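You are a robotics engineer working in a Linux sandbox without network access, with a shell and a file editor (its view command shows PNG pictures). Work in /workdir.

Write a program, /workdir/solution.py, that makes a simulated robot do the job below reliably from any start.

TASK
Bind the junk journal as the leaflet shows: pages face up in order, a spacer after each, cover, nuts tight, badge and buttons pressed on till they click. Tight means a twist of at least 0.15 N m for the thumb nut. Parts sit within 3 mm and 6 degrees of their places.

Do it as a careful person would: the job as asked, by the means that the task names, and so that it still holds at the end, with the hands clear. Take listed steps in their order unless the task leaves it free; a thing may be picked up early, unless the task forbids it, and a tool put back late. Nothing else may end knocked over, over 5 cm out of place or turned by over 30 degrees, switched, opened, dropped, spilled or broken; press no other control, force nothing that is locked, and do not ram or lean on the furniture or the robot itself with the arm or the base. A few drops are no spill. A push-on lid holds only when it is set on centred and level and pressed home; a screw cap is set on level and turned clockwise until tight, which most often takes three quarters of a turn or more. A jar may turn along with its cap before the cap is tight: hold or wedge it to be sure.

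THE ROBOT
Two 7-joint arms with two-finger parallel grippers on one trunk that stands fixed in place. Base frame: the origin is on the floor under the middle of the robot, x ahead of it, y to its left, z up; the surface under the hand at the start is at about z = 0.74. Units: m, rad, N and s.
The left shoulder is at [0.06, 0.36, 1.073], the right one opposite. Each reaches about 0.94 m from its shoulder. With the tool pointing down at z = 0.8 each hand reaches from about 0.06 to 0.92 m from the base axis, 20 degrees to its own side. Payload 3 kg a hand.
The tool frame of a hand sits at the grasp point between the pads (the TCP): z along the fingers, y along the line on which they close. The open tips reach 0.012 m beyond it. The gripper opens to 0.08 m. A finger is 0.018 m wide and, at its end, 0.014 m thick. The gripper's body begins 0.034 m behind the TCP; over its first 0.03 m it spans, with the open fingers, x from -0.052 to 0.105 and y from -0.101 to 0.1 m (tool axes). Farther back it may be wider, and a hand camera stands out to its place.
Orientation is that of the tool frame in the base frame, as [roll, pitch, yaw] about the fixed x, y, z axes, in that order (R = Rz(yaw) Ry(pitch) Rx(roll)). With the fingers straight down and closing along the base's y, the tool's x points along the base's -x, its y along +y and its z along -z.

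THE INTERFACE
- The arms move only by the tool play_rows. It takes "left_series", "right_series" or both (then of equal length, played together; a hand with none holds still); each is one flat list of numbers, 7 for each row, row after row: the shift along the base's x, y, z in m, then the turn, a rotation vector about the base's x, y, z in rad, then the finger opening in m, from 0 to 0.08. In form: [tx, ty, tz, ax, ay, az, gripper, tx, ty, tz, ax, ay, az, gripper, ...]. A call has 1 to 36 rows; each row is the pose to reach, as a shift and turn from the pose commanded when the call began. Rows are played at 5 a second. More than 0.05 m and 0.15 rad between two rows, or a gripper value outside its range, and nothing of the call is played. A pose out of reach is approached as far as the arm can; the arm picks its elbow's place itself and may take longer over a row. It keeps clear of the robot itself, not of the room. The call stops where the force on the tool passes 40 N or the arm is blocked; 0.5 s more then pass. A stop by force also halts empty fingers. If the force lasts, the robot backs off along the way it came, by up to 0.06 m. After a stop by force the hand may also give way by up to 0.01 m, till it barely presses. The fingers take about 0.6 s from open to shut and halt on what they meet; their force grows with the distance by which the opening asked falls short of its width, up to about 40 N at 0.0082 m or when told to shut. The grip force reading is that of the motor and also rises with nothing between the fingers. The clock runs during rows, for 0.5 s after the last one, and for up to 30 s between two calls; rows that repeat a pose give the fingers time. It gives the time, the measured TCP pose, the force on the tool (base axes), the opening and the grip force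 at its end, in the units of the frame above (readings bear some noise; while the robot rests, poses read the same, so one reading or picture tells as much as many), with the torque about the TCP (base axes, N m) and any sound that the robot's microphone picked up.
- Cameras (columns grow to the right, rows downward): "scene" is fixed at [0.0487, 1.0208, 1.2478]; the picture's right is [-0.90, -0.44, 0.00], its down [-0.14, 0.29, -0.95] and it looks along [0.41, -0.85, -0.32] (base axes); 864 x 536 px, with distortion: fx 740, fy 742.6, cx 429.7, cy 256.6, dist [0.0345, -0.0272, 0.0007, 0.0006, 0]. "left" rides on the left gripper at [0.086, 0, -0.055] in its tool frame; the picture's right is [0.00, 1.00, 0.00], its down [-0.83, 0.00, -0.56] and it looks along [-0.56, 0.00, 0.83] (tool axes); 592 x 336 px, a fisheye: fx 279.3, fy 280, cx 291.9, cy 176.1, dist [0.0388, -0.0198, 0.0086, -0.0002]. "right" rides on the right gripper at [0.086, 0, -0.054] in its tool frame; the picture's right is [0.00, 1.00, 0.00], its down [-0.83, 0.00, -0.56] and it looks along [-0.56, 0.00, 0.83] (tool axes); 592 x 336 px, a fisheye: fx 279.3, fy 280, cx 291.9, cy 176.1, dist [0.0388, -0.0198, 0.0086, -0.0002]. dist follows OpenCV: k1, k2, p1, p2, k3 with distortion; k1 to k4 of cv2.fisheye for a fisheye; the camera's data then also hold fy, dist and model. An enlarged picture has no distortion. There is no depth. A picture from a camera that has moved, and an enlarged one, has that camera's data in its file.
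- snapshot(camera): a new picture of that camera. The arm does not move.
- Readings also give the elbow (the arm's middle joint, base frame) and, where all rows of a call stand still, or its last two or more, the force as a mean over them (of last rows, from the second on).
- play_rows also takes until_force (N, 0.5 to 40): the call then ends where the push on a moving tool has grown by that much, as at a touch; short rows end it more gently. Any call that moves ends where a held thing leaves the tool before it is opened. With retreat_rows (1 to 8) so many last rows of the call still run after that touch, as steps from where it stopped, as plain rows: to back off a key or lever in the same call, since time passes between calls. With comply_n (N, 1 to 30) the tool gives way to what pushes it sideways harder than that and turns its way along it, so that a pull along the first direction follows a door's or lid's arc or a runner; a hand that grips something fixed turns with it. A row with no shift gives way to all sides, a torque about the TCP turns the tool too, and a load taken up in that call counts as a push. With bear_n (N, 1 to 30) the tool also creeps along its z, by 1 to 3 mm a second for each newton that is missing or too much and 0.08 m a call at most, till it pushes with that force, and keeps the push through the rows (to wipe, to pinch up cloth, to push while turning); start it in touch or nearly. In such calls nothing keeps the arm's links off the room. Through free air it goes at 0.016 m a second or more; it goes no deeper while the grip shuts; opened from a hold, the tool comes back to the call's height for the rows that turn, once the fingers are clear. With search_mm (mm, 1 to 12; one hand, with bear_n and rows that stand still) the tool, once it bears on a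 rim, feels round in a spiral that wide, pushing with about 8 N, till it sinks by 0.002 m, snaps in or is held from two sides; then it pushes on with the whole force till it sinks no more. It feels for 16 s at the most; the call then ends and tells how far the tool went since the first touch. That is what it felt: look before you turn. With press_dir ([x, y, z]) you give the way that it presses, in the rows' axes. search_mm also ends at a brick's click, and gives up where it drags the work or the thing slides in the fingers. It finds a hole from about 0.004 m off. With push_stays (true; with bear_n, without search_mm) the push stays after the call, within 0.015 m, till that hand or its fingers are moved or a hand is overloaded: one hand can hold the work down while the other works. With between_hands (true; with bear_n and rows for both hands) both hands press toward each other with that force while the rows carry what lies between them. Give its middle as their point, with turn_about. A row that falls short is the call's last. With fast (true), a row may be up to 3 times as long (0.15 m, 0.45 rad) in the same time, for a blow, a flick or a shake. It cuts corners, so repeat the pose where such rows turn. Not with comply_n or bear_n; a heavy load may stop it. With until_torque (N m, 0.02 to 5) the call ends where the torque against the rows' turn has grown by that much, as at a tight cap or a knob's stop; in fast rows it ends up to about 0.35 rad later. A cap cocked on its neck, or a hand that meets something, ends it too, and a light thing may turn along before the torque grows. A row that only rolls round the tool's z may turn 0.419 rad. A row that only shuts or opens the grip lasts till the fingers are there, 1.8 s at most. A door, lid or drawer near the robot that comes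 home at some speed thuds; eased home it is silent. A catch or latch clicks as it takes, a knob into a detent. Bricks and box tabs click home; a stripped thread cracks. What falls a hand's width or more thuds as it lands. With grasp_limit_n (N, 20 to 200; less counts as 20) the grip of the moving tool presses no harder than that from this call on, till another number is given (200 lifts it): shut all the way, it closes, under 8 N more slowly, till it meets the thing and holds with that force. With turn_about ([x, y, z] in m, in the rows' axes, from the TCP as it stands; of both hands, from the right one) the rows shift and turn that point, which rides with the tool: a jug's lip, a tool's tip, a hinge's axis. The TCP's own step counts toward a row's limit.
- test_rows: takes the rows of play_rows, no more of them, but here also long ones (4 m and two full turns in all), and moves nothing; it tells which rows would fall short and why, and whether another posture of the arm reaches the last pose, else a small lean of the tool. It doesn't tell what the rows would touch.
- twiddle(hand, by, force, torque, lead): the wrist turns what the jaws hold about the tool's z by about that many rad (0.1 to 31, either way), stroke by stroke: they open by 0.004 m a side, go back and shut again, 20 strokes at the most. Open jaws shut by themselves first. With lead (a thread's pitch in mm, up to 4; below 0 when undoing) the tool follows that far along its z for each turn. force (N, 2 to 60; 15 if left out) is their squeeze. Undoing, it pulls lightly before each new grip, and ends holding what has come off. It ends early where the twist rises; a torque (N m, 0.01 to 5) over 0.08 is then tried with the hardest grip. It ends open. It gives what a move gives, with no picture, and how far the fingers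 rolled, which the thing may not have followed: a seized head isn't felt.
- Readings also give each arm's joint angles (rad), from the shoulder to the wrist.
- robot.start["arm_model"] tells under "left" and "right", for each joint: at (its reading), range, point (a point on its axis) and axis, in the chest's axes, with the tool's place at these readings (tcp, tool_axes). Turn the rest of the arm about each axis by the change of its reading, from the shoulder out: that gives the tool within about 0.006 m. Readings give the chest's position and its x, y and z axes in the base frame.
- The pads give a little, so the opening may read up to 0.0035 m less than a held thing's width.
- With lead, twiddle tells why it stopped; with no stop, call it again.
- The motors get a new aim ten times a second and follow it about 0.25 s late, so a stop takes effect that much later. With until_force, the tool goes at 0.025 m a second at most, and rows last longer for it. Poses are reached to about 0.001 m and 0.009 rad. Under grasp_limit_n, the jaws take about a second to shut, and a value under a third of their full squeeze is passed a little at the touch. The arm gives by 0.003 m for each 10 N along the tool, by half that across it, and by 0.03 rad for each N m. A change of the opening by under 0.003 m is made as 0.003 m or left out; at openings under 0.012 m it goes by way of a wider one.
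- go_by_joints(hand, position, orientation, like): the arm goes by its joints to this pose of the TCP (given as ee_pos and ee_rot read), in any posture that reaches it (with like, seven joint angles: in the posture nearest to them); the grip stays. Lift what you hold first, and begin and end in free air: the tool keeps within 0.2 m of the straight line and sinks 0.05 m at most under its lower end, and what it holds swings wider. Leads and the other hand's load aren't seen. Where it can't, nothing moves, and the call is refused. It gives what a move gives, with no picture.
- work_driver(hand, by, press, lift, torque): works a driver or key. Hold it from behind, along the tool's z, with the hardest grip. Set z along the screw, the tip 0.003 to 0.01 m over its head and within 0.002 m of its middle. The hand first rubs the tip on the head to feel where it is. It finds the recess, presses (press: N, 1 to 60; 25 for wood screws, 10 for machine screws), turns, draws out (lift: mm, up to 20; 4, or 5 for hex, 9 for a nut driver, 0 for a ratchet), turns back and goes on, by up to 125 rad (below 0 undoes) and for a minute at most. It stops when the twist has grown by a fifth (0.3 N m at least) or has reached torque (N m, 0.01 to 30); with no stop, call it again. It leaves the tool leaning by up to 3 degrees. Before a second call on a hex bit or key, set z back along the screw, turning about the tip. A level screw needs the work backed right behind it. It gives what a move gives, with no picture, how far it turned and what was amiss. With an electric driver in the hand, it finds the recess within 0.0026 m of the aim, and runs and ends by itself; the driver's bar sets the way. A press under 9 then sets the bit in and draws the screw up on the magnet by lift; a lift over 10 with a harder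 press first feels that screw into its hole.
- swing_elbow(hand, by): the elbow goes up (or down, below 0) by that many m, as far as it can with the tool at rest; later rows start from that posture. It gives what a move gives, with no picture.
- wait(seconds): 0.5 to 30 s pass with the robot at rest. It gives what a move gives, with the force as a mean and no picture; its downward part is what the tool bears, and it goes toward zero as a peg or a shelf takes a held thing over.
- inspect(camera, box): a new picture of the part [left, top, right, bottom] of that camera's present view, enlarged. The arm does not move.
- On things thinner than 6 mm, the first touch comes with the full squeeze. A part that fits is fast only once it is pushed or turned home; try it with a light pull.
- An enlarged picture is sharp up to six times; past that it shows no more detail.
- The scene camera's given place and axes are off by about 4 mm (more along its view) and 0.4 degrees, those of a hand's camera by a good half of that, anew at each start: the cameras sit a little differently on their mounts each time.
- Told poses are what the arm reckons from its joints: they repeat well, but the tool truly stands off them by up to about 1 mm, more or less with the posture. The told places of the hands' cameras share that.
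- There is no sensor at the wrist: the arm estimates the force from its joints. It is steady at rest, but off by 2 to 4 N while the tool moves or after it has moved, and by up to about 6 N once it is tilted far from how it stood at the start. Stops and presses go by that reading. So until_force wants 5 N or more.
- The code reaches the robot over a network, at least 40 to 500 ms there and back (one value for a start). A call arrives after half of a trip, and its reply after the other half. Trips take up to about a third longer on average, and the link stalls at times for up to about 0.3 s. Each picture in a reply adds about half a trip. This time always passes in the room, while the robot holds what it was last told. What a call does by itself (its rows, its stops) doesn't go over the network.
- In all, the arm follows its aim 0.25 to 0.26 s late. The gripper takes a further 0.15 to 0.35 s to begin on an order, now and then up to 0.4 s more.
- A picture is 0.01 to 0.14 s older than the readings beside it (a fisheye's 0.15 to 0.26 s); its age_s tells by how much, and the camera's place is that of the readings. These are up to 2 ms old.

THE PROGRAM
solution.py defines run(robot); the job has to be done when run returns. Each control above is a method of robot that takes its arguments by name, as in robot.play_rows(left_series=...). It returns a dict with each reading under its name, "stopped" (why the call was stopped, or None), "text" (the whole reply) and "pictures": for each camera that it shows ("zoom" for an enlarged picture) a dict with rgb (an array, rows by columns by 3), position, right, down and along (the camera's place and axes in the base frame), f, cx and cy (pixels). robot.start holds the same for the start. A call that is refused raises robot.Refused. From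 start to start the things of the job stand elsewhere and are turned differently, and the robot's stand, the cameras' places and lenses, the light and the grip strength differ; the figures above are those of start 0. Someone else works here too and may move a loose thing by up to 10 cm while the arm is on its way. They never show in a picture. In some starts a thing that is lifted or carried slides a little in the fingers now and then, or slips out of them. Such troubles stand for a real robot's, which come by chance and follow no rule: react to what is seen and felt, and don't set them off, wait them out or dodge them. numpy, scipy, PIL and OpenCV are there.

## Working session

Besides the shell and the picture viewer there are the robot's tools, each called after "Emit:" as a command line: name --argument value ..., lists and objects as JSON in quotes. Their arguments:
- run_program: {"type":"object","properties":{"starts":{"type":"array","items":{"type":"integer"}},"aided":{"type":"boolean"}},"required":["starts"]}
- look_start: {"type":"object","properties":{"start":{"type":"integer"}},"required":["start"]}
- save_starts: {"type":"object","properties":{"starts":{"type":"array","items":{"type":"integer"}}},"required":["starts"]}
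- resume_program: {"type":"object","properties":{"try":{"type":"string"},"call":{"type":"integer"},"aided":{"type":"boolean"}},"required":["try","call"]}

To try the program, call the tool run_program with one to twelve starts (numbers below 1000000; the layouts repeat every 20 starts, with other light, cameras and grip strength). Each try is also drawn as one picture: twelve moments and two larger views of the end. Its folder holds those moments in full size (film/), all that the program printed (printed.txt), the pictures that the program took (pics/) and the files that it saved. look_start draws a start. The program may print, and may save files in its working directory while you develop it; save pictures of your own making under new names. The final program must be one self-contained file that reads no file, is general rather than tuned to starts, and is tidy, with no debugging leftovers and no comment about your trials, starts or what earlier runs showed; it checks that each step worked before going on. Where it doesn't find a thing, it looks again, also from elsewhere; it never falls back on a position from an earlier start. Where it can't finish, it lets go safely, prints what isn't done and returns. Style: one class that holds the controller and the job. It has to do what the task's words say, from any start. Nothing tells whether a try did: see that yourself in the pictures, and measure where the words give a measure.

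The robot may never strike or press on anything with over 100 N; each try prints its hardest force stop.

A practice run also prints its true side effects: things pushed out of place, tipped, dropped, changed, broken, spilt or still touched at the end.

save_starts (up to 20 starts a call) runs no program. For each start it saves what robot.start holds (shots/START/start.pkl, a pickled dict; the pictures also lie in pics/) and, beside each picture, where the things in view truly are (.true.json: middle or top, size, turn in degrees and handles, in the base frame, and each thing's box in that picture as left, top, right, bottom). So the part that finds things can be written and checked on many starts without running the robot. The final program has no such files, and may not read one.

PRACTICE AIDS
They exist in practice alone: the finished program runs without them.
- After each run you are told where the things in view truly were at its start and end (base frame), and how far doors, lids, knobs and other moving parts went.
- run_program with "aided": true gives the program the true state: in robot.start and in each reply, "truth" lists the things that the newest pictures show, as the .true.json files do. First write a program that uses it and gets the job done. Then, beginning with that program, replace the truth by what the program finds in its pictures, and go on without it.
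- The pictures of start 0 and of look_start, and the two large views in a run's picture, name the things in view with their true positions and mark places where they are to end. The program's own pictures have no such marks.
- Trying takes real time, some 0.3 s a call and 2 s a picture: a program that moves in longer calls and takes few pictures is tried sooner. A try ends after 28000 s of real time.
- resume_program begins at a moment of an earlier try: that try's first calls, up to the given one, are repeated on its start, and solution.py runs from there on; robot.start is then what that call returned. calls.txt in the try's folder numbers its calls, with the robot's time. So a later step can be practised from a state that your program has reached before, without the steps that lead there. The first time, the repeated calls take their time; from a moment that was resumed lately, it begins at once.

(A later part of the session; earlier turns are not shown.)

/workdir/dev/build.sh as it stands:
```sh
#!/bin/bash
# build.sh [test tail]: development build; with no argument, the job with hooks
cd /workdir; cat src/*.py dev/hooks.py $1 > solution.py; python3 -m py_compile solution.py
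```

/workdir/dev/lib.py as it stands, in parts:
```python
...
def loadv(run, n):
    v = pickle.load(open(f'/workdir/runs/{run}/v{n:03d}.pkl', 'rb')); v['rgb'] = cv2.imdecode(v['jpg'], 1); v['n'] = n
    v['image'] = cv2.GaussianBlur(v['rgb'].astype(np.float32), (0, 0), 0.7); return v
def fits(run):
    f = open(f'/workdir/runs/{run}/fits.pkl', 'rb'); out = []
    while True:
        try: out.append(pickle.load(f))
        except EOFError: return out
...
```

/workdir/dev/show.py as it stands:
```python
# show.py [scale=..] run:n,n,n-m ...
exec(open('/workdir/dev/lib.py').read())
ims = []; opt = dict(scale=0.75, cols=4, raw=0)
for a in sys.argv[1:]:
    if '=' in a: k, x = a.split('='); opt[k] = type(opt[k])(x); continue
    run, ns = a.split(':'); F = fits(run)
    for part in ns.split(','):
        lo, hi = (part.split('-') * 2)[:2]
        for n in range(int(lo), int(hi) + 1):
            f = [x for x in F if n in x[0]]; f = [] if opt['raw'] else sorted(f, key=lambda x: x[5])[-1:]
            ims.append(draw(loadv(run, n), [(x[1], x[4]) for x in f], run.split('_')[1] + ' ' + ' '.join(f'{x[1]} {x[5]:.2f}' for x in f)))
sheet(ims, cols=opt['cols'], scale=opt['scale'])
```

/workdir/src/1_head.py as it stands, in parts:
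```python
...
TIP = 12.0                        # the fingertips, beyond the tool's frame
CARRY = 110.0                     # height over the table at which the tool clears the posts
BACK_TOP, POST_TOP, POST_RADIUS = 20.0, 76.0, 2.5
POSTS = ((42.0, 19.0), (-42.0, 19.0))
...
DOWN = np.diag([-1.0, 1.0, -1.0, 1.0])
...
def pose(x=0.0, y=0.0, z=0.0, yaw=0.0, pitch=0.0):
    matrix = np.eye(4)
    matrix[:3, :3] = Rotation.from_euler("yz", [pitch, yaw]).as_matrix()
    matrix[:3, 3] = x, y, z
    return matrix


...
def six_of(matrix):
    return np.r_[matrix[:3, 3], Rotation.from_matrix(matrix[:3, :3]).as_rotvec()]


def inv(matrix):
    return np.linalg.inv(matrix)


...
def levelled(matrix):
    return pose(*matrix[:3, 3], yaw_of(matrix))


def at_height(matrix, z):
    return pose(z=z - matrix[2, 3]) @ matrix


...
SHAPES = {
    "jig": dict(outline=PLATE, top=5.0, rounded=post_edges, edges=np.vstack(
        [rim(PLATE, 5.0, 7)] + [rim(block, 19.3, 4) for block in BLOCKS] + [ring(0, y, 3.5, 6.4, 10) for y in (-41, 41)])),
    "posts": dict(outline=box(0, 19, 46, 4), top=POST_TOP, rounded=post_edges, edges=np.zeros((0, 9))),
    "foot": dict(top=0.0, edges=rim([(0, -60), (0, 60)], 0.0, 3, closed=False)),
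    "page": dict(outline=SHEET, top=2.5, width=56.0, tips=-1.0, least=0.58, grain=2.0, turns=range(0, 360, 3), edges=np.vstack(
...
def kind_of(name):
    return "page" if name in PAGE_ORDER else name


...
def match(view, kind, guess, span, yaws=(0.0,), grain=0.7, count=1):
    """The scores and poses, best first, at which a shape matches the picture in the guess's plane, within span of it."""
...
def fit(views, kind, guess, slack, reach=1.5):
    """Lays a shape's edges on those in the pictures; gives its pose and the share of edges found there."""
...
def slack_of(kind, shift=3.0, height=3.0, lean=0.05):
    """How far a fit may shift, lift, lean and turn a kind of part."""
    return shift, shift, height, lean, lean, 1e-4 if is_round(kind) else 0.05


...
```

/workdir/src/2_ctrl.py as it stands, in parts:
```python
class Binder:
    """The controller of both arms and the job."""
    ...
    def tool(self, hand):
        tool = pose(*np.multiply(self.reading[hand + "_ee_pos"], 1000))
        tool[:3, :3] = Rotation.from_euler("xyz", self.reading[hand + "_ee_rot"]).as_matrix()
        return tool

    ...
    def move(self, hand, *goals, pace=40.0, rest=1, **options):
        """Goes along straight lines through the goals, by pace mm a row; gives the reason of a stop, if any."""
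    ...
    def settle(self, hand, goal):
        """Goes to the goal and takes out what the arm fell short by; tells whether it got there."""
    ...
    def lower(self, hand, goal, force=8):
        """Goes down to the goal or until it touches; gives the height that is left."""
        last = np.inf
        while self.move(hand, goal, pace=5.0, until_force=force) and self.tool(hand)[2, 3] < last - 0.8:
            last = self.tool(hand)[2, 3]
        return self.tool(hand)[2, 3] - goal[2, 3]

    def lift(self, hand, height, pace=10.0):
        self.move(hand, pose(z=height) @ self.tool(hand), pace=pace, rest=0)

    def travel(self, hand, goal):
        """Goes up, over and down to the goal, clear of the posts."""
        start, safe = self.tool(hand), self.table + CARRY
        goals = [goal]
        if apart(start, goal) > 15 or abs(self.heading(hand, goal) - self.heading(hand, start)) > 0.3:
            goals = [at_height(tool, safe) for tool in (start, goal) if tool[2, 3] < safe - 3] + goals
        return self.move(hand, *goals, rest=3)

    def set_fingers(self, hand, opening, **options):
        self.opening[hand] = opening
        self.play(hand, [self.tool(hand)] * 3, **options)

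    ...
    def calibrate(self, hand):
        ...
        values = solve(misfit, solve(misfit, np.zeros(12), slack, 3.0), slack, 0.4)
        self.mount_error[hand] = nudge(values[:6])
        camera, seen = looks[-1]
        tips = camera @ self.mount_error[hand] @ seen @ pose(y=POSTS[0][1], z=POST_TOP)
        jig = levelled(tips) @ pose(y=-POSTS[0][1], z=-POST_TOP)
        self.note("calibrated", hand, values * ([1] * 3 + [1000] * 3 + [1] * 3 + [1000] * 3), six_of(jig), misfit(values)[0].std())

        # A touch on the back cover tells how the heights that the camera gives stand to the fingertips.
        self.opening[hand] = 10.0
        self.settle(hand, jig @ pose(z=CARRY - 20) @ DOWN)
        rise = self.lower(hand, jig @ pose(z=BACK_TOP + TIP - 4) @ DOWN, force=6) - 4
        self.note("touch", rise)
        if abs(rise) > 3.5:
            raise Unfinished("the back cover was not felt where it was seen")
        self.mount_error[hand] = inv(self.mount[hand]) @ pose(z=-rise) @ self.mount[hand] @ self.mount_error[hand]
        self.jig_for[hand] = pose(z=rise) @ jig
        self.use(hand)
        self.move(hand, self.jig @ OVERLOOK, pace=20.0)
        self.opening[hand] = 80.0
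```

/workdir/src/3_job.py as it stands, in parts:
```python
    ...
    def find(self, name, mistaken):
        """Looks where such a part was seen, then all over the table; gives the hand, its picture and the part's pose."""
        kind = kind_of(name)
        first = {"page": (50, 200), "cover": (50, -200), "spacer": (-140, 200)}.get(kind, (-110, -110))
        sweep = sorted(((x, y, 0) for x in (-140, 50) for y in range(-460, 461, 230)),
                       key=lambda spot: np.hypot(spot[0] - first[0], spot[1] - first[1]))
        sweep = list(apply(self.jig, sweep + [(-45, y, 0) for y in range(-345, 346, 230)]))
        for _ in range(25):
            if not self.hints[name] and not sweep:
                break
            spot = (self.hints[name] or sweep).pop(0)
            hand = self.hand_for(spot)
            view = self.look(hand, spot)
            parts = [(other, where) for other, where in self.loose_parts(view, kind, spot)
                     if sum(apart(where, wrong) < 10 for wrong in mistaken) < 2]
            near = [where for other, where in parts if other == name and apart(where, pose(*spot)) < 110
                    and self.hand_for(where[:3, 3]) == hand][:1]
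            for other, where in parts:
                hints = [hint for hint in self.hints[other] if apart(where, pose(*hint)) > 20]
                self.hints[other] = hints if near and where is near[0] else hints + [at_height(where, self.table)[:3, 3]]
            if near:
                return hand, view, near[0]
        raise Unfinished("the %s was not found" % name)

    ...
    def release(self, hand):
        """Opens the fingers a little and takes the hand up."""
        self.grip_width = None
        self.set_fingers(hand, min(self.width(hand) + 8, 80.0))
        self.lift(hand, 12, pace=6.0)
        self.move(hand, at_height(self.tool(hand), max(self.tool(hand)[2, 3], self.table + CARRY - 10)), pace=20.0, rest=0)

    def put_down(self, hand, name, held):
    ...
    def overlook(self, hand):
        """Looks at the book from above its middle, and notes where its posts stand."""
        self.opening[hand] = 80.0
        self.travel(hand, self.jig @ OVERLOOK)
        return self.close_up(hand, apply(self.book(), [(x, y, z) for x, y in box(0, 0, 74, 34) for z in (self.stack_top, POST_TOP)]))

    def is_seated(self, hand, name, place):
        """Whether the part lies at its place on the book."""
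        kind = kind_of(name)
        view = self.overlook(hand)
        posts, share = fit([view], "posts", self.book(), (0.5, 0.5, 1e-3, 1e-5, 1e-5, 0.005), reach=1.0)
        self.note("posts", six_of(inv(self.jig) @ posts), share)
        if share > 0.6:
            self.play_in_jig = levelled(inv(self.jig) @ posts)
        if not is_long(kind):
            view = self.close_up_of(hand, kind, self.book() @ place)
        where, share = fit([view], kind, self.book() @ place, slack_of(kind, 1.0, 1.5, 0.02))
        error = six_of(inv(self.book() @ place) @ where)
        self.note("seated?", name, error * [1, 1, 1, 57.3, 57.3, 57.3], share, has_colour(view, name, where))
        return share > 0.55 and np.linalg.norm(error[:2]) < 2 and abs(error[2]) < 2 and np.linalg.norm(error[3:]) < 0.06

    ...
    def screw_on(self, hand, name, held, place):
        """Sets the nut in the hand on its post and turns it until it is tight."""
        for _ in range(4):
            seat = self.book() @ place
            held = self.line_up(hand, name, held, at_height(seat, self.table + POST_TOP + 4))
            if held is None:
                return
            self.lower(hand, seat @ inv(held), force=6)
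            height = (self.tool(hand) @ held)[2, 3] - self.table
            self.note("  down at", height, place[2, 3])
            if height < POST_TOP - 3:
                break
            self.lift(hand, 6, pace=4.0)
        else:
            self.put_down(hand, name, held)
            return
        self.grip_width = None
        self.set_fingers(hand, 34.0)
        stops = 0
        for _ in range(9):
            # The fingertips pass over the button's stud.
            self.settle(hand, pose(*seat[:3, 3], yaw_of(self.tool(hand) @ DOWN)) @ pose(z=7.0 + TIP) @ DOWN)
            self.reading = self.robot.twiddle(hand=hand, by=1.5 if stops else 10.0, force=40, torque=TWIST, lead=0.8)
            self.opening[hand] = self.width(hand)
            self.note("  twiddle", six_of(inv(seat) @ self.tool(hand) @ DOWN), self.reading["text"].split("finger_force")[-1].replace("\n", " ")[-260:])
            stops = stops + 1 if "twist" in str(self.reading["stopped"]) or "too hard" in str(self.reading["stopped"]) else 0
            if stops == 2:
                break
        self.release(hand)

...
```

Emit:
run_program --starts '[40,50]'

```text
start 40: the program ran to its end; ended at 407 s after 256 calls; force stops 1, the hardest at 40 N; side effects: none; picture: runs/015_start40/film.png
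truly, at the start (base frame, m): blue page middle [0.67, 0.175, 0.758], turned -90.0 degrees; spacer strip middle [0.505, 0.275, 0.757], turned -90.0 degrees; red page middle [0.67, -0.185, 0.758], turned -90.0 degrees; spacer strip middle [0.505, 0.225, 0.757], turned -90.0 degrees; yellow page middle [0.656, 0.09, 0.758], turned -94.0 degrees; spacer strip middle [0.505, 0.175, 0.757], turned -90.0 degrees; green page middle [0.655, 0.271, 0.758], turned -92.0 degrees; spacer strip middle [0.505, 0.125, 0.757], turned -90.0 degrees; purple page middle [0.68, -0.357, 0.758], turned -86.0 degrees; spacer strip middle [0.505, 0.075, 0.757], turned -90.0 degrees; front cover middle [0.675, -0.269, 0.758], turned -83.0 degrees; thumb nut middle [0.57, 0.024, 0.746], turned -37.0 degrees; thumb nut middle [0.51, -0.116, 0.746], turned -78.0 degrees; mask badge middle [0.535, -0.463, 0.744], turned -122.0 degrees; bone button middle [0.553, -0.294, 0.744], turned -8.0 degrees; bone button middle [0.434, -0.232, 0.744], turned -112.0 degrees
truly, at the end (base frame, m): blue page middle [0.631, -0.05, 0.764], turned -89.0 degrees; spacer strip middle [0.63, -0.032, 0.79], turned -90.0 degrees; red page middle [0.63, -0.05, 0.772], turned -90.0 degrees; spacer strip middle [0.63, -0.031, 0.782], turned -90.0 degrees; yellow page middle [0.63, -0.051, 0.781], turned -90.0 degrees; spacer strip middle [0.63, -0.032, 0.774], turned -90.0 degrees; green page middle [0.63, -0.05, 0.789], turned -90.0 degrees; spacer strip middle [0.505, 0.125, 0.757], turned -90.0 degrees; purple page middle [0.68, -0.357, 0.758], turned -86.0 degrees; spacer strip middle [0.631, -0.031, 0.765], turned -89.0 degrees; front cover middle [0.675, -0.269, 0.758], turned -83.0 degrees; thumb nut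 middle [0.57, 0.024, 0.746], turned -37.0 degrees; thumb nut middle [0.51, -0.116, 0.746], turned -78.0 degrees; mask badge middle [0.535, -0.463, 0.744], turned -122.0 degrees; bone button middle [0.553, -0.294, 0.744], turned -8.0 degrees; bone button middle [0.434, -0.232, 0.744], turned -112.0 degrees
Stopped: the spacer could not be fitted. Not fitted: spacer, purple, spacer, cover, nut, nut, badge, button, button.

start 50: the program ran to its end; ended at 1265 s after 605 calls; force stops 0; side effects: none; picture: runs/015_start50/film.png
truly, at the start (base frame, m): blue page middle [0.56, 0.032, 0.758], turned -89.0 degrees; spacer strip middle [0.405, 0.125, 0.757], turned -90.0 degrees; red page middle [0.556, -0.335, 0.758], turned -91.0 degrees; spacer strip middle [0.405, 0.075, 0.757], turned -90.0 degrees; yellow page middle [0.558, -0.055, 0.758], turned -88.0 degrees; spacer strip middle [0.405, 0.025, 0.757], turned -90.0 degrees; green page middle [0.573, 0.111, 0.758], turned -91.0 degrees; spacer strip middle [0.405, -0.025, 0.757], turned -90.0 degrees; purple page middle [0.57, -0.515, 0.758], turned -90.0 degrees; spacer strip middle [0.405, -0.075, 0.757], turned -90.0 degrees; front cover middle [0.579, -0.428, 0.758], turned -100.0 degrees; thumb nut middle [0.445, -0.497, 0.746], turned 158.0 degrees; thumb nut middle [0.36, -0.226, 0.746], turned 143.0 degrees; mask badge middle [0.443, -0.349, 0.744], turned -46.0 degrees; bone button middle [0.551, -0.266, 0.744], turned 101.0 degrees; bone button middle [0.415, -0.603, 0.744], turned 93.0 degrees
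truly, at the end (base frame, m): blue page middle [0.53, -0.201, 0.764], turned -90.0 degrees; spacer strip middle [0.531, -0.182, 0.791], turned -90.0 degrees; red page middle [0.53, -0.201, 0.773], turned -90.0 degrees; spacer strip middle [0.531, -0.182, 0.782], turned -90.0 degrees; yellow page middle [0.531, -0.201, 0.781], turned -90.0 degrees; spacer strip middle [0.531, -0.182, 0.774], turned -90.0 degrees; green page middle [0.531, -0.201, 0.789], turned -90.0 degrees; spacer strip middle [0.53, -0.181, 0.799], turned -90.0 degrees; purple page middle [0.531, -0.201, 0.798], turned -90.0 degrees; spacer strip middle [0.531, -0.182, 0.765], turned -90.0 degrees; front cover middle [0.53, -0.2, 0.807], turned -90.0 degrees; thumb nut middle [0.488, -0.181, 0.812], turned 9.0 degrees; thumb nut middle [0.572, -0.182, 0.812], turned 104.0 degrees; mask badge middle [0.53, -0.209, 0.81], turned -90.0 degrees; bone button middle [0.577, -0.211, 0.811], turned 142.0 degrees; bone button middle [0.483, -0.211, 0.811], turned 143.0 degrees
The journal is bound.
```

```bash
cd /workdir; cat > dev/log.sh <<'EOF'
#!/bin/bash
# log.sh run [grep pattern to keep] [width]
grep -v sighting /workdir/runs/$1/log.txt | sed 's/array//g; s/np.float64//g; s/np.True_/T/; s/np.False_/F/; s/  */ /g' | grep -E "${2:-.}" | cut -c1-${3:-150}
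EOF
chmod +x dev/log.sh; dev/log.sh 015_start40 . 260 | tail -22; dev/log.sh 015_start50 . 330 | awk '/===== cover/{f=1} f'
```

```text
[323 v46] seated? spacer [-0.2 0.15 -0.12 0.43 0.31 -0.1 ] 0.82 True
[323 v46] ===== green
[327 v47] grip (([ 0., 0., 11., 0., 0., 0.]), ((64.0), T)) 0.03
[331 v48] pinned green 0.81 1.0 [-0.29 0.77 0.01 -0. 0. 0. ]
[339 v48] left over 0.69
[341 v48] width 54.9 28.1
[346 v49] held [ -0.09 1.43 -11.35 0.79 -0.04 -0.05] 0.98 0.88
[353 v50] held [ -0.08 1.43 -11.36 0.81 -0.04 -0.05] 0.97 0.97
[359 v51] held [ -0.08 1.43 -11.36 0.79 -0.04 -0.05] 0.98 0.98
[362 v51] down at 46.12 45.5
[367 v52] posts [-0.02 -0.41 -0. -0. 0. 0. ] 0.92
[367 v52] seated? green [ 0.08 0.36 -0.4 0.17 -0. 0.05] 0.87 True
[367 v52] ===== spacer
[371 v53] grip (([ 0., 0., 13., 0., 0., 0.]), ((22.0), T)) 3.79
[375 v54] pinned spacer 0.77 0.99 [-0.7 0.48 0.38 -0. 0. -0. ]
[381 v54] left over -0.18
[383 v54] width 13.0 28.0
[388 v55] held [ 0.7 1.43 -12.57 -0.16 -0.31 -0.05] 0.99 0.99
[394 v56] held [ 0.69 1.43 -12.54 -0.09 -0.3 -0.06] 1.0 1.0
[396 v56] down at 53.45 48.0
[402 v57] posts [ 0.21 -0.2 -0. -0. 0. 0. ] 0.92
[402 v57] seated? spacer [-2.48 -0.57 3.54 1.24 2.68 0.81] 0.59 True
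[527 v77] ===== cover
[535 v78] grip (([ 0., 0., 11., 0., 0., 0.]), ((64.0), T)) 0.49
[539 v79] pinned cover 0.82 0.97 [ 0.06 0.25 -0.25 -0. 0. -0.01]
[546 v79] left over 0.05
[548 v79] width 54.8 40.7
[552 v80] held [ 0.29 0.2 -11.03 -0.42 0.17 -0.18] 0.94 0.94
[556 v81] held [ 0.28 0.19 -11.03 -0.4 0.18 -0.18] 0.95 0.95
[558 v81] down at 63.47 62.5
[563 v82] posts [ 0.04 -0.38 -0. -0. 0. -0. ] 0.9
[563 v82] seated? cover [-0.65 -0.52 -0.78 0.73 0.31 -0.08] 0.93 True
[563 v82] ===== nut
[566 v83] grip (([ 0. , 0. , 17.5 , 0. , 0. , -0.52]), ((30.4), True)) 0.54
[570 v84] pinned nut 0.63 0.91 [-0.36 0.05 -0.01 0. 0.01 0. ]
[578 v84] left over 0.11
[579 v84] width 0.0 31.5
[586 v85] grip (([ 0. , 0. , 17.5 , 0. , 0. , -0.52]), ((30.4), True)) 0.42
[592 v86] pinned nut 0.72 0.94 [-0.14 0.1 0. 0. 0. -0. ]
[598 v86] left over 0.1
[600 v86] width 21.7 41.1
[604 v87] held [ 0.73 0.31 -17.36 0.11 0.35 -0.12] 0.98 0.98
[606 v88] held [ 0.78 0.27 -17.4 -0.02 0.33 -0.11] 0.97 0.97
[609 v88] down at 70.1 66.5
[656 v88] twiddle [-1.69 1.61 18.1 0.01 -0. -0.58] : 0.0 right_joint angles: [-1.648, -0.935, 1.981, 2.157, 1.173, 0.93, 0.19] right_elbow: [0.156, -0.0927, 1.234] chest position: [-0.0, -0.0001, 1.0729] chest axes: [[1.0, 0.0, 0.0], [0.0, 1.0, 0.0], [0.0, 0.0, 1.0]] fingers rolled: 10.001 strokes: 5
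[697 v88] twiddle [-1.18 1.31 17.5 0. -0. -1.15] : 0.0 right_joint angles: [-1.621, -1.004, 1.939, 2.145, 1.222, 0.991, 0.744] right_elbow: [0.1511, -0.0819, 1.2182] chest position: [-0.0, -0.0001, 1.0729] chest axes: [[1.0, 0.0, 0.0], [0.0, 1.0, 0.0], [0.0, 0.0, 1.0]] fingers rolled: 10.001 strokes: 5
[738 v88] twiddle [-0.78 1.21 17.5 0.01 -0. -1.74] : 0.1 right_joint angles: [-1.599, -1.047, 1.911, 2.149, 1.274, 1.025, 1.306] right_elbow: [0.146, -0.0751, 1.2071] chest position: [-0.0, -0.0001, 1.0729] chest axes: [[1.0, 0.0, 0.0], [0.0, 1.0, 0.0], [0.0, 0.0, 1.0]] fingers rolled: 10.001 strokes: 4
[789 v88] twiddle [-0.58 1.01 17.9 0.01 -0.01 0.07] 62, 1.122, 0.874, -0.445] right_elbow: [0.163, -0.104, 1.2471] chest position: [-0.0, -0.0001, 1.0729] chest axes: [[1.0, 0.0, 0.0], [0.0, 1.0, 0.0], [0.0, 0.0, 1.0]] fingers rolled: 8.046 strokes: 5 stopped: the twist at the wrist rose to the torque asked for
[807 v88] twiddle [-0.48 0.51 19. 0. -0. -0.06] 7, 1.126, 0.897, -0.312] right_elbow: [0.162, -0.1011, 1.2439] chest position: [-0.0, -0.0001, 1.0729] chest axes: [[1.0, 0.0, 0.0], [0.0, 1.0, 0.0], [0.0, 0.0, 1.0]] fingers rolled: 0.035 strokes: 2 stopped: the twist at the wrist rose to the torque asked for
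[813 v89] posts [ 0.18 -0.21 -0. -0. 0. -0. ] 0.75
[813 v90] seated? nut [ 0.75 0.6 -0.86 0.02 0.16 -0. ] 0.91 True
[813 v90] ===== nut
[819 v92] grip (([ 0. , -0. , 17.5 , 0. , 0. , 1.22]), ((30.314761237255098), True)) 1.7
[824 v93] pinned nut 0.81 1.0 [ 0.58 -1.32 -5.01 -0.01 -0. -0. ]
[831 v93] left over 0.21
[833 v93] width 21.7 40.6
[838 v94] held [ 1.16 0.14 -18.16 -0.69 0.25 0.18] 1.0 1.0
[844 v95] held [ 1.49 0.1 -18.35 -0.78 -0.1 0.18] 0.99 0.99
[849 v96] held [ 1.37 0.11 -18.3 -0.7 -0.1 0.18] 1.0 1.0
[852 v96] down at 70.3 66.5
[895 v96] twiddle [-0.53 -0. 17.1 -0.01 -0.01 -0.58] : 0.1 right_joint angles: [0.147, 0.258, 0.223, 2.513, -0.183, 0.379, 1.119] right_elbow: [0.214, -0.319, 1.3578] chest position: [-0.0, -0.0001, 1.0729] chest axes: [[1.0, 0.0, 0.0], [0.0, 1.0, 0.0], [0.0, 0.0, 1.0]] fingers rolled: 10.001 strokes: 4
[941 v96] twiddle [-1.43 0.09 17.8 -0. -0. -1.16] : 0.1 right_joint angles: [0.916, 0.284, -0.468, 2.508, 0.328, 0.394, 1.325] right_elbow: [0.1871, -0.2561, 1.3561] chest position: [-0.0, -0.0001, 1.0729] chest axes: [[1.0, 0.0, 0.0], [0.0, 1.0, 0.0], [0.0, 0.0, 1.0]] fingers rolled: 10.001 strokes: 5
[986 v96] twiddle [-0.33 -0.5 17.2 0.01 -0. -1.74] : 0.2 right_joint angles: [0.871, 0.281, -0.426, 2.512, 0.314, 0.382, 1.911] right_elbow: [0.1892, -0.2601, 1.3558] chest position: [-0.0, -0.0001, 1.0729] chest axes: [[1.0, 0.0, 0.0], [0.0, 1.0, 0.0], [0.0, 0.0, 1.0]] fingers rolled: 10.001 strokes: 4
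[1038 v96] twiddle [-0.23 -0.4 18.1 -0. 0. -0.51] 8, 0.223, 0.393, 0.745] right_elbow: [0.1941, -0.2699, 1.3571] chest position: [-0.0, -0.0001, 1.0729] chest axes: [[1.0, 0.0, 0.0], [0.0, 1.0, 0.0], [0.0, 0.0, 1.0]] fingers rolled: 8.482 strokes: 5 stopped: the twist at the wrist rose to the torque asked for
[1056 v96] twiddle [-0.23 -0.2 19. 0. 0. -0.64] 512, 0.241, 0.387, 0.864] right_elbow: [0.1921, -0.27, 1.3579] chest position: [-0.0, -0.0001, 1.0729] chest axes: [[1.0, 0.0, 0.0], [0.0, 1.0, 0.0], [0.0, 0.0, 1.0]] fingers rolled: 0.035 strokes: 2 stopped: the twist at the wrist rose to the torque asked for
[1062 v97] posts [-0.11 -0.43 -0. -0. 0. 0. ] 0.42
[1062 v98] seated? nut [-0.6 -0.46 0.29 0.13 0.16 0. ] 0.98 True
[1062 v98] ===== badge
[1069 v100] grip (([ 0., 0., 14., 0., 0., 0.]), ((39.2), T)) 1.14
[1074 v101] pinned badge 0.76 0.93 [-0.31 0.29 -0.03 -0.01 0.02 -0.02]
[1082 v101] left over -0.06
[1084 v101] width 29.3 40.9
[1089 v102] held [ 0.37 0.26 -14.07 0.11 -0.89 0.29] 0.99 0.84
[1095 v103] held [ 1.02 0.25 -14.92 0.06 -0.59 0.3 ] 0.97 0.97
[1100 v104] held [ 1.11 0.28 -14.96 0.12 -0.65 0.3 ] 0.98 0.98
[1104 v104] down at [ 0.2 0.04 0.34 0. -0. 0. ]
[1106 v104] pressed 12 [ 0.73 0.06 -0.66 0. -0.01 0. ] 
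[1108 v104] PLAY right {'bear_n': 21} [ 0.06 -9.03 79.7 0.09 0.8 -0.32] F [-3.5, -1.6, 22.4] w 29.3 None snap
[1108 v104] pressed 21 [ 0.79 0.49 -1.77 0. 0. 0. ] snap
[1114 v105] posts [ 0.09 0.3 -0. -0. -0. 0.01] 0.33
[1114 v106] seated? badge [-0.32 0.15 -0.27 -0.18 1.19 -0.31] 0.94 True
[1114 v106] ===== button
[1120 v108] grip (([-0. , -0.11, 14.2 , 0.27, 0.27, -1.55]), ((25.0), False)) 12.05
[1128 v110] pinned button 0.8 1.0 [-0.07 -0.75 -0. -0. 0. 0. ]
[1136 v110] left over 0.0
[1138 v110] width 15.4 40.8
[1153 v111] grip (([ 0., 0., 13., 0., 0., 0.]), ((25.0), T)) 0.11
[1156 v112] pinned button 0.76 1.0 [-0.31 -0.01 0. 0. -0.01 -0. ]
[1160 v112] left over -0.1
[1162 v112] width 15.4 41.1
[1167 v113] held [ 1. 0.24 -13.22 -0.06 0.05 -0.09] 0.98 0.98
[1173 v114] held [ 1.15 0.22 -13.35 -0.07 0.09 -0.09] 1.0 1.0
[1178 v115] held [ 1.2 0.2 -13.38 -0.13 0.09 -0.09] 1.0 1.0
[1180 v115] down at [ 0.72 0.06 0.62 0. -0. -0. ]
[1182 v115] PLAY right {'bear_n': 12} [ 46.96 -10.58 78.8 0.21 -0.17 -50.11] F [-3.9, -1.5, 12.8] w 15.4 None snap
[1182 v115] pressed 12 [ 0.58 0.55 -1.08 0. -0. -0. ] snap
[1190 v116] posts [-0.01 -0.55 -0. 0. 0. -0. ] 0.38
[1190 v117] seated? button [-0.31 0.34 0.07 0.55 -0.52 -0. ] 1.0 True
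[1190 v117] ===== button
[1216 v123] grip (([ 0., 0., 13., 0., 0., 0.]), ((25.0), T)) 0.83
[1219 v124] pinned button 0.82 1.0 [ 0.05 1.12 -5. 0. -0. -0. ]
[1227 v124] left over 0.5
[1228 v124] width 15.8 41.0
[1234 v125] held [ -0.74 0.15 -12.97 -0.55 -0.74 -0.09] 0.93 0.93
[1240 v126] held [ -0.87 0.21 -12.84 -0.22 -0.72 -0.09] 0.96 0.96
[1245 v127] held [ -0.91 0.23 -12.81 0.04 -0.67 -0.09] 0.98 0.98
[1252 v127] PLAY right {'until_force': 6} [-46.14 -10.17 79.8 0.03 0.69 49.89] F [-1.7, 1.3, -0.2] w 15.8 stopped in row 4 (right hand): the force on the tool changed by as much as was asked; the commanded pose now lies on the row's line, as far along as the tool got snap
[1254 v127] down at [0.2 0.28 0.7 0. 0. 0. ]
[1261 v128] posts [ 0.05 -0.74 -0. 0. 0. -0. ] 0.4
[1261 v129] seated? button [ 0.27 -0.12 -0.12 -0.11 -0.04 -0. ] 1.0 True
```

View /workdir/runs/015_start50/film.png

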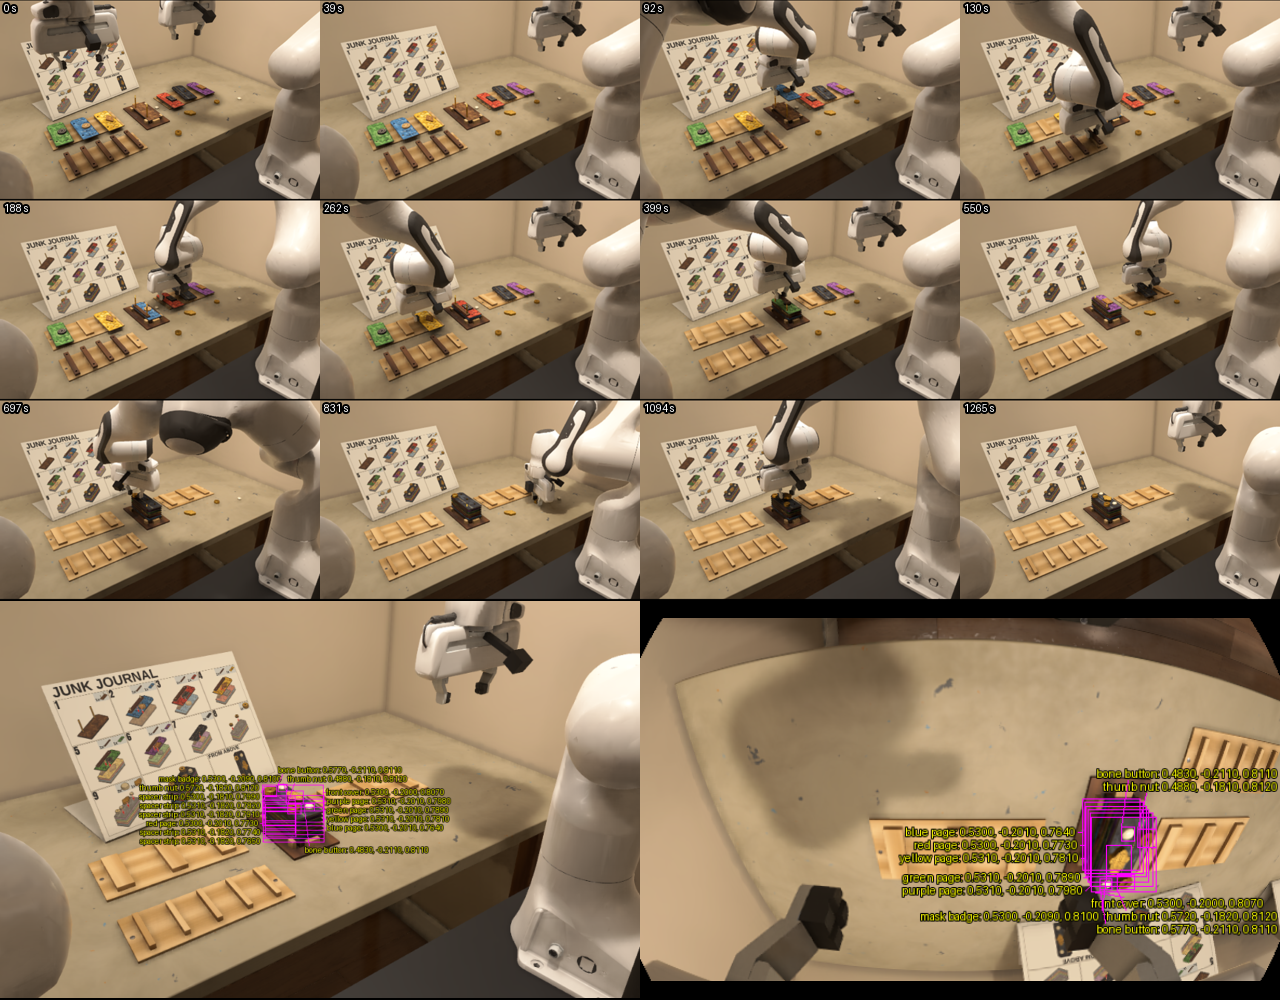

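```bash
cd /workdir; for s in 40 50; do ls -l --time-style=full-iso runs/015_start$s/ | awk '{print $7, $9}' | cut -c1-8,19- | awk 'NR<8 || NR%12==0'; done; ls runs/015_start50/pics | head -3; dev/log.sh 015_start40 PLAY 400;  python3 dev/show.py cols=3 scale=0.8 015_start40:52,56,57 015_start50:84,85,86
```

```text
 
00:00:00 calls.txt
00:35:32 film
00:00:00 film.png
00:35:10 fits.pkl
00:35:10 log.txt
00:35:10 pics
00:27:44 v002.pkl
00:29:23 v014.pkl
00:30:40 v026.pkl
00:32:19 v038.pkl
00:34:05 v050.pkl
 
00:00:00 calls.txt
01:01:16 film
00:00:00 film.png
01:00:23 fits.pkl
01:00:23 log.txt
01:00:23 pics
00:27:43 v002.pkl
00:29:17 v014.pkl
00:30:33 v026.pkl
00:32:08 v038.pkl
00:33:45 v050.pkl
00:35:19 v062.pkl
00:37:27 v074.pkl
00:39:14 v086.pkl
00:55:12 v098.pkl
00:56:39 v110.pkl
00:58:45 v122.pkl
000_left.json
000_left.png
000_right.json
[32 v6] PLAY right {'until_force': 6} [ 3.39 -2.59 32.5 0.03 0.23 -0.09] F [0.5, -0.3, 1.6] w 10.6 stopped in row 14 (right hand): the force on the tool passed its limit at 40 N (the readings are from after the stop); the commanded pose is now the measured one None
```

View /workdir/dev/v.png

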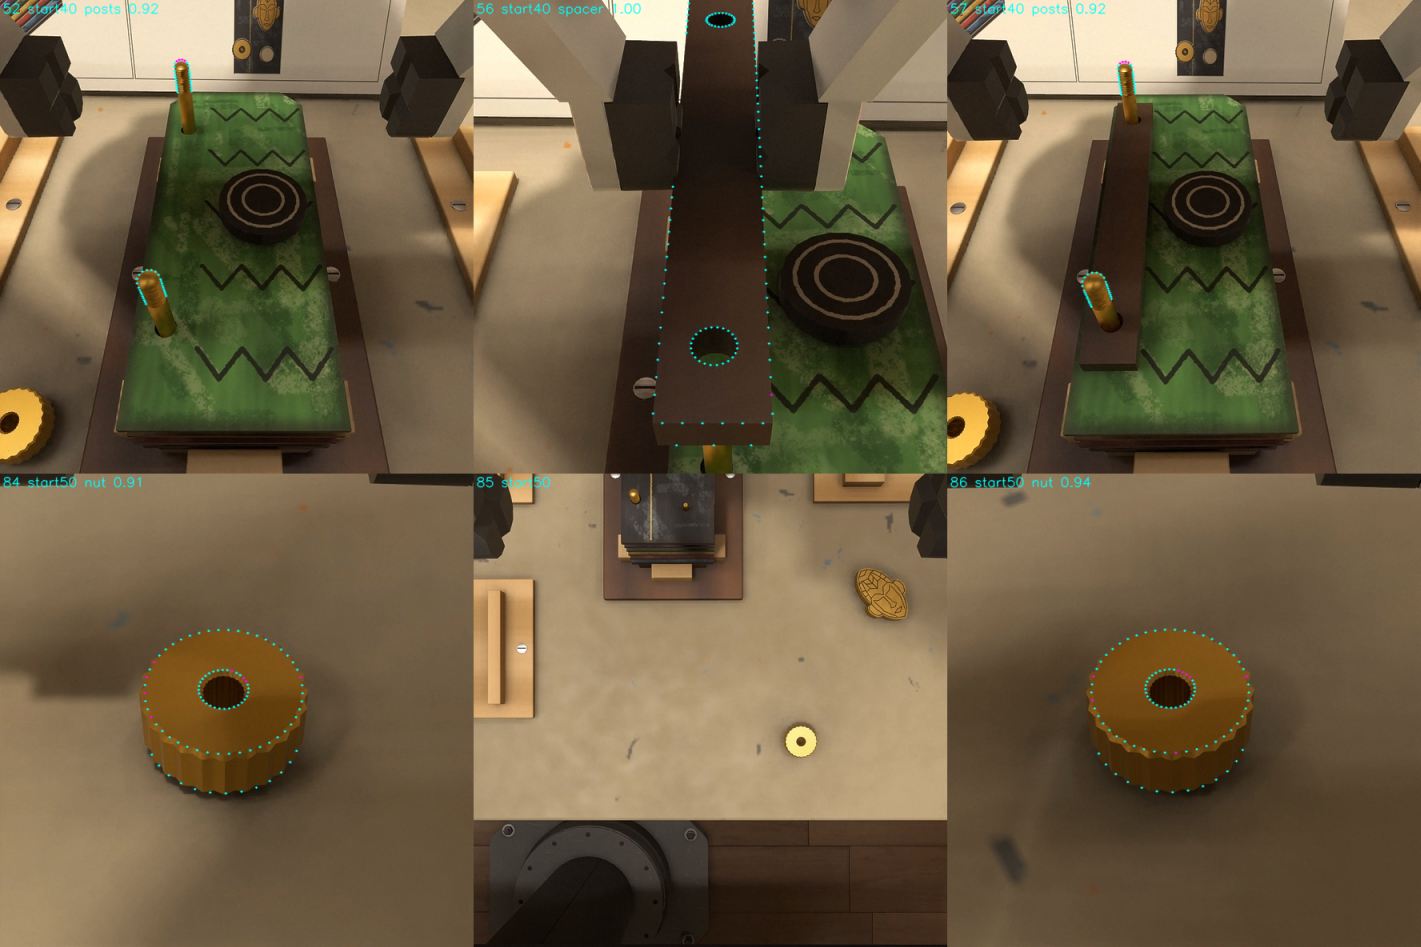

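```bash
cd /workdir; cat > dev/seat.py <<'EOF'
exec(open('/workdir/dev/lib.py').read())
import re
class B: thread=screw_on=press_on=None
steps=[(n,p) for n,p,m in Binder.steps(B())]
for run in sys.argv[1:]:
    F=fits(run); k=0
    for line in open(f'runs/{run}/log.txt'):
        m=re.match(r'\[\d+ v(\d+)\] seated\? (\w+)',line)
        if not m: continue
        n=int(m[1]); v=loadv(run,n)
        book=[f for f in F if f[1]=='posts' and f[0][0]<=n and f[5]>0.6][-1][4]
        out=[]
        for j,dz in ((k,0),(k+1,0),(k,-3),(k,-6)):
            if j>=len(steps): continue
            name,place=steps[j]; kind=kind_of(name)
            g=levelled(book)@pose(z=dz)@place
            w,s=fit([v],kind,g,(0.3,0.3,0.2,0.002,0.002,0.004),reach=0.8)
            out.append('%s %.2f %s'%(name,s,(six_of(inv(g)@w)*[1,1,1,57,57,57]).round(1) if j==k and dz==0 else ''))
        print(run,n,' | '.join(out)); k+=1
EOF
python3 dev/seat.py 015_start40 015_start50
```

```text
015_start40 16 blue 0.77 [-0.1  0.   0.4  0.1 -0.3  0.5] | spacer 0.41  | blue 0.39  | blue 0.48 
015_start40 22 spacer 0.64 [ 0.5 -0.   0.1  0.   0.   0.5] | red 0.32  | spacer 0.48  | spacer 0.44 
015_start40 30 red 0.84 [-0.4  0.4 -0.1  0.1  0.   0.1] | spacer 0.29  | red 0.51  | red 0.55 
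015_start40 35 spacer 0.77 [-0.3 -0.  -0.2  0.   0.1  0.2] | yellow 0.34  | spacer 0.61  | spacer 0.41 
015_start40 40 yellow 0.84 [ 0.2 -0.2 -0.2  0.  -0.  -0. ] | spacer 0.45  | yellow 0.53  | yellow 0.45 
015_start40 46 spacer 0.82 [-0.1  0.1 -0.3  0.   0.2 -0.1] | green 0.47  | spacer 0.57  | spacer 0.39 
015_start40 52 green 0.88 [ 0.1  0.4 -0.4  0.1  0.   0. ] | spacer 0.59  | green 0.62  | green 0.55 
015_start40 57 spacer 0.49 [-0.3  0.4 -0.   0.   0.1  0.1] | purple 0.33  | spacer 0.59  | spacer 0.37 
015_start50 17 blue 0.82 [-0.3 -0.4 -0.3  0.   0.  -0. ] | spacer 0.50  | blue 0.49  | blue 0.54 
015_start50 23 spacer 0.74 [ 0.4 -0.6 -0.   0.   0.1 -0.1] | red 0.39  | spacer 0.46  | spacer 0.47 
015_start50 31 red 0.86 [-0.  -0.4 -0.4  0.1  0.1 -0.1] | spacer 0.48  | red 0.56  | red 0.59 
015_start50 37 spacer 0.77 [ 0.3  0.1 -0.2  0.   0.2 -0.4] | yellow 0.39  | spacer 0.47  | spacer 0.51 
015_start50 43 yellow 0.83 [ 0.1 -0.5 -0.4  0.1  0.1 -0.1] | spacer 0.44  | yellow 0.59  | yellow 0.55 
015_start50 48 spacer 0.75 [-0.  -0.5 -0.1  0.   0.1  0.1] | green 0.40  | spacer 0.54  | spacer 0.38 
015_start50 54 green 0.92 [ 0.2  0.1 -0.8  0.1  0.1  0.2] | spacer 0.56  | green 0.56  | green 0.55 
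015_start50 60 spacer 0.68 [-0.3 -0.1  0.   0.   0.   0. ] | purple 0.32  | spacer 0.59  | spacer 0.48 
015_start50 71 purple 0.92 [ 0.3 -0.5 -1.2  0.2  0.1 -0.2] | spacer 0.53  | purple 0.64  | purple 0.58 
015_start50 77 spacer 0.84 [-0.1 -0.7 -0.5  0.   0.3  0. ] | cover 0.48  | spacer 0.62  | spacer 0.54 
015_start50 82 cover 0.95 [-0.7 -0.5 -0.8  0.3  0.3 -0.1] | nut 0.31  | cover 0.87  | cover 0.43 
015_start50 90 nut 0.89 [-0.1  0.4 -0.4 -0.   0.1 -0. ] | nut 0.00  | nut 0.36  | nut 0.40 
015_start50 98 nut 0.99 [-0.4 -0.4 -0.   0.  -0.   0. ] | badge 0.00  | nut 0.63  | nut 0.41 
015_start50 106 badge 1.00 [-0.   0.2 -0.2  0.   0.1  0.1] | button 0.44  | badge 0.53  | badge 0.43 
015_start50 117 button 1.00 [-0.4  0.3  0.   0.  -0.   0. ] | button 0.00  | button 0.53  | button 0.47 
015_start50 129 button 1.00 [ 0.3 -0.1 -0.  -0.   0.   0. ] | button 0.83  | button 0.51 
```

```bash
cd /workdir; python3 - <<'EOF'
p='src/2_ctrl.py'; s=open(p).read()
s=s.replace('''        """Goes down to the goal or until it touches; gives the height that is left."""
        last = np.inf
        while self.move(hand, goal, pace=5.0, until_force=force) and self.tool(hand)[2, 3] < last - 0.8:
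            last = self.tool(hand)[2, 3]
        return self.tool(hand)[2, 3] - goal[2, 3]
''','''        """Goes down to the goal, slowly at the end, or until it touches; gives the height that is left."""
        left = np.inf
        while True:
            before, left = left, self.tool(hand)[2, 3] - goal[2, 3]
            goals = [pose(z=z) @ goal for z in (7.5, 6.0, 4.5, 3.0, 1.5) if z < left - 0.7]
            if left > before - 0.8 or not self.move(hand, *goals, goal, pace=5.0, until_force=force):
                return self.tool(hand)[2, 3] - goal[2, 3]
''')
s=s.replace('''        self.opening[hand] = 10.0
        self.settle(hand, jig @ pose(z=CARRY - 20) @ DOWN)
        rise = self.lower(hand, jig @ pose(z=BACK_TOP + TIP - 4) @ DOWN, force=6) - 4
        self.note("touch", rise)
''','''        rise = self.feel(hand, jig @ pose(z=BACK_TOP))
''')
s=s.replace('''    def lift(self, hand, height''','''    def feel(self, hand, spot):
        """Sets the fingertips down on a spot; gives how far over it they touch."""
        self.opening[hand] = 10.0
        self.move(hand, at_height(spot @ DOWN, max(self.tool(hand)[2, 3], spot[2, 3] + TIP + 10)), pace=10.0, rest=3)
        rise = self.lower(hand, spot @ pose(z=TIP - 4) @ DOWN, force=6) - 4
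        self.note("touch", rise)
        return rise

    def lift(self, hand, height''')
open(p,'w').write(s)
p='src/3_job.py'; s=open(p).read()
s=s.replace('''        self.lift(hand, 12, pace=6.0)
        self.move(hand, at_height(self.tool(hand), max(self.tool(hand)[2, 3], self.table + CARRY - 10)), pace=20.0, rest=0)
''','''        self.lift(hand, 12, pace=6.0)
''')
s=s.replace('''        kind = kind_of(name)
        view = self.overlook(hand)
''','''        kind = kind_of(name)
        if self.on_posts:
            rise = self.feel(hand, self.book() @ pose(y=POSTS[0][1], z=place[2, 3] + SHAPES[kind]["top"]))
            self.lift(hand, 10)
            if kind == "spacer":
                return abs(rise) < 2.5
        self.move(hand, at_height(self.tool(hand), max(self.tool(hand)[2, 3], self.table + CARRY - 10)), pace=20.0, rest=0)
        view = self.overlook(hand)
''')
s=s.replace('''        if share > 0.6:
            self.play_in_jig''','''        if share > 0.8:
            self.play_in_jig''')
s=s.replace('''slack_of(kind, 1.0, 1.5, 0.02))
        error''','''(0.3, 0.3, 0.2, 0.002, 0.002, 0.004), reach=0.8)
        error''')
s=s.replace("return share > 0.55 and np.linalg.norm(error[:2]) < 2","return share > 0.68 and np.linalg.norm(error[:2]) < 2")
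s=s.replace('''        self.set_fingers(hand, 34.0)
        stops = 0
''','''        self.set_fingers(hand, 34.0)
        self.tighten(hand, seat)
        if place[0, 3] < 0:
            self.note("RECHECK")
            self.opening[hand] = 34.0
            self.travel(hand, pose(84, 0, 40) @ seat @ DOWN)
            self.tighten(hand, self.book() @ pose(84) @ place)
            self.move(hand, at_height(self.tool(hand), self.table + CARRY))

    def tighten(self, hand, seat):
        stops = 0
''')
s=s.replace('''self.reading["text"].split("finger_force")[-1].replace("\\n", " ")[-260:])''','''self.reading["text"].split("fingers rolled")[-1].replace("\\n", " ")[:90])''')
s=s.replace('''            self.travel(hand, pose(84, 0, 40) @ seat @ DOWN)''','''            self.travel(hand, seat @ pose(84, 0, 40) @ DOWN)''')
open(p,'w').write(s)
EOF
dev/build.sh
```

```text
(no output)
```

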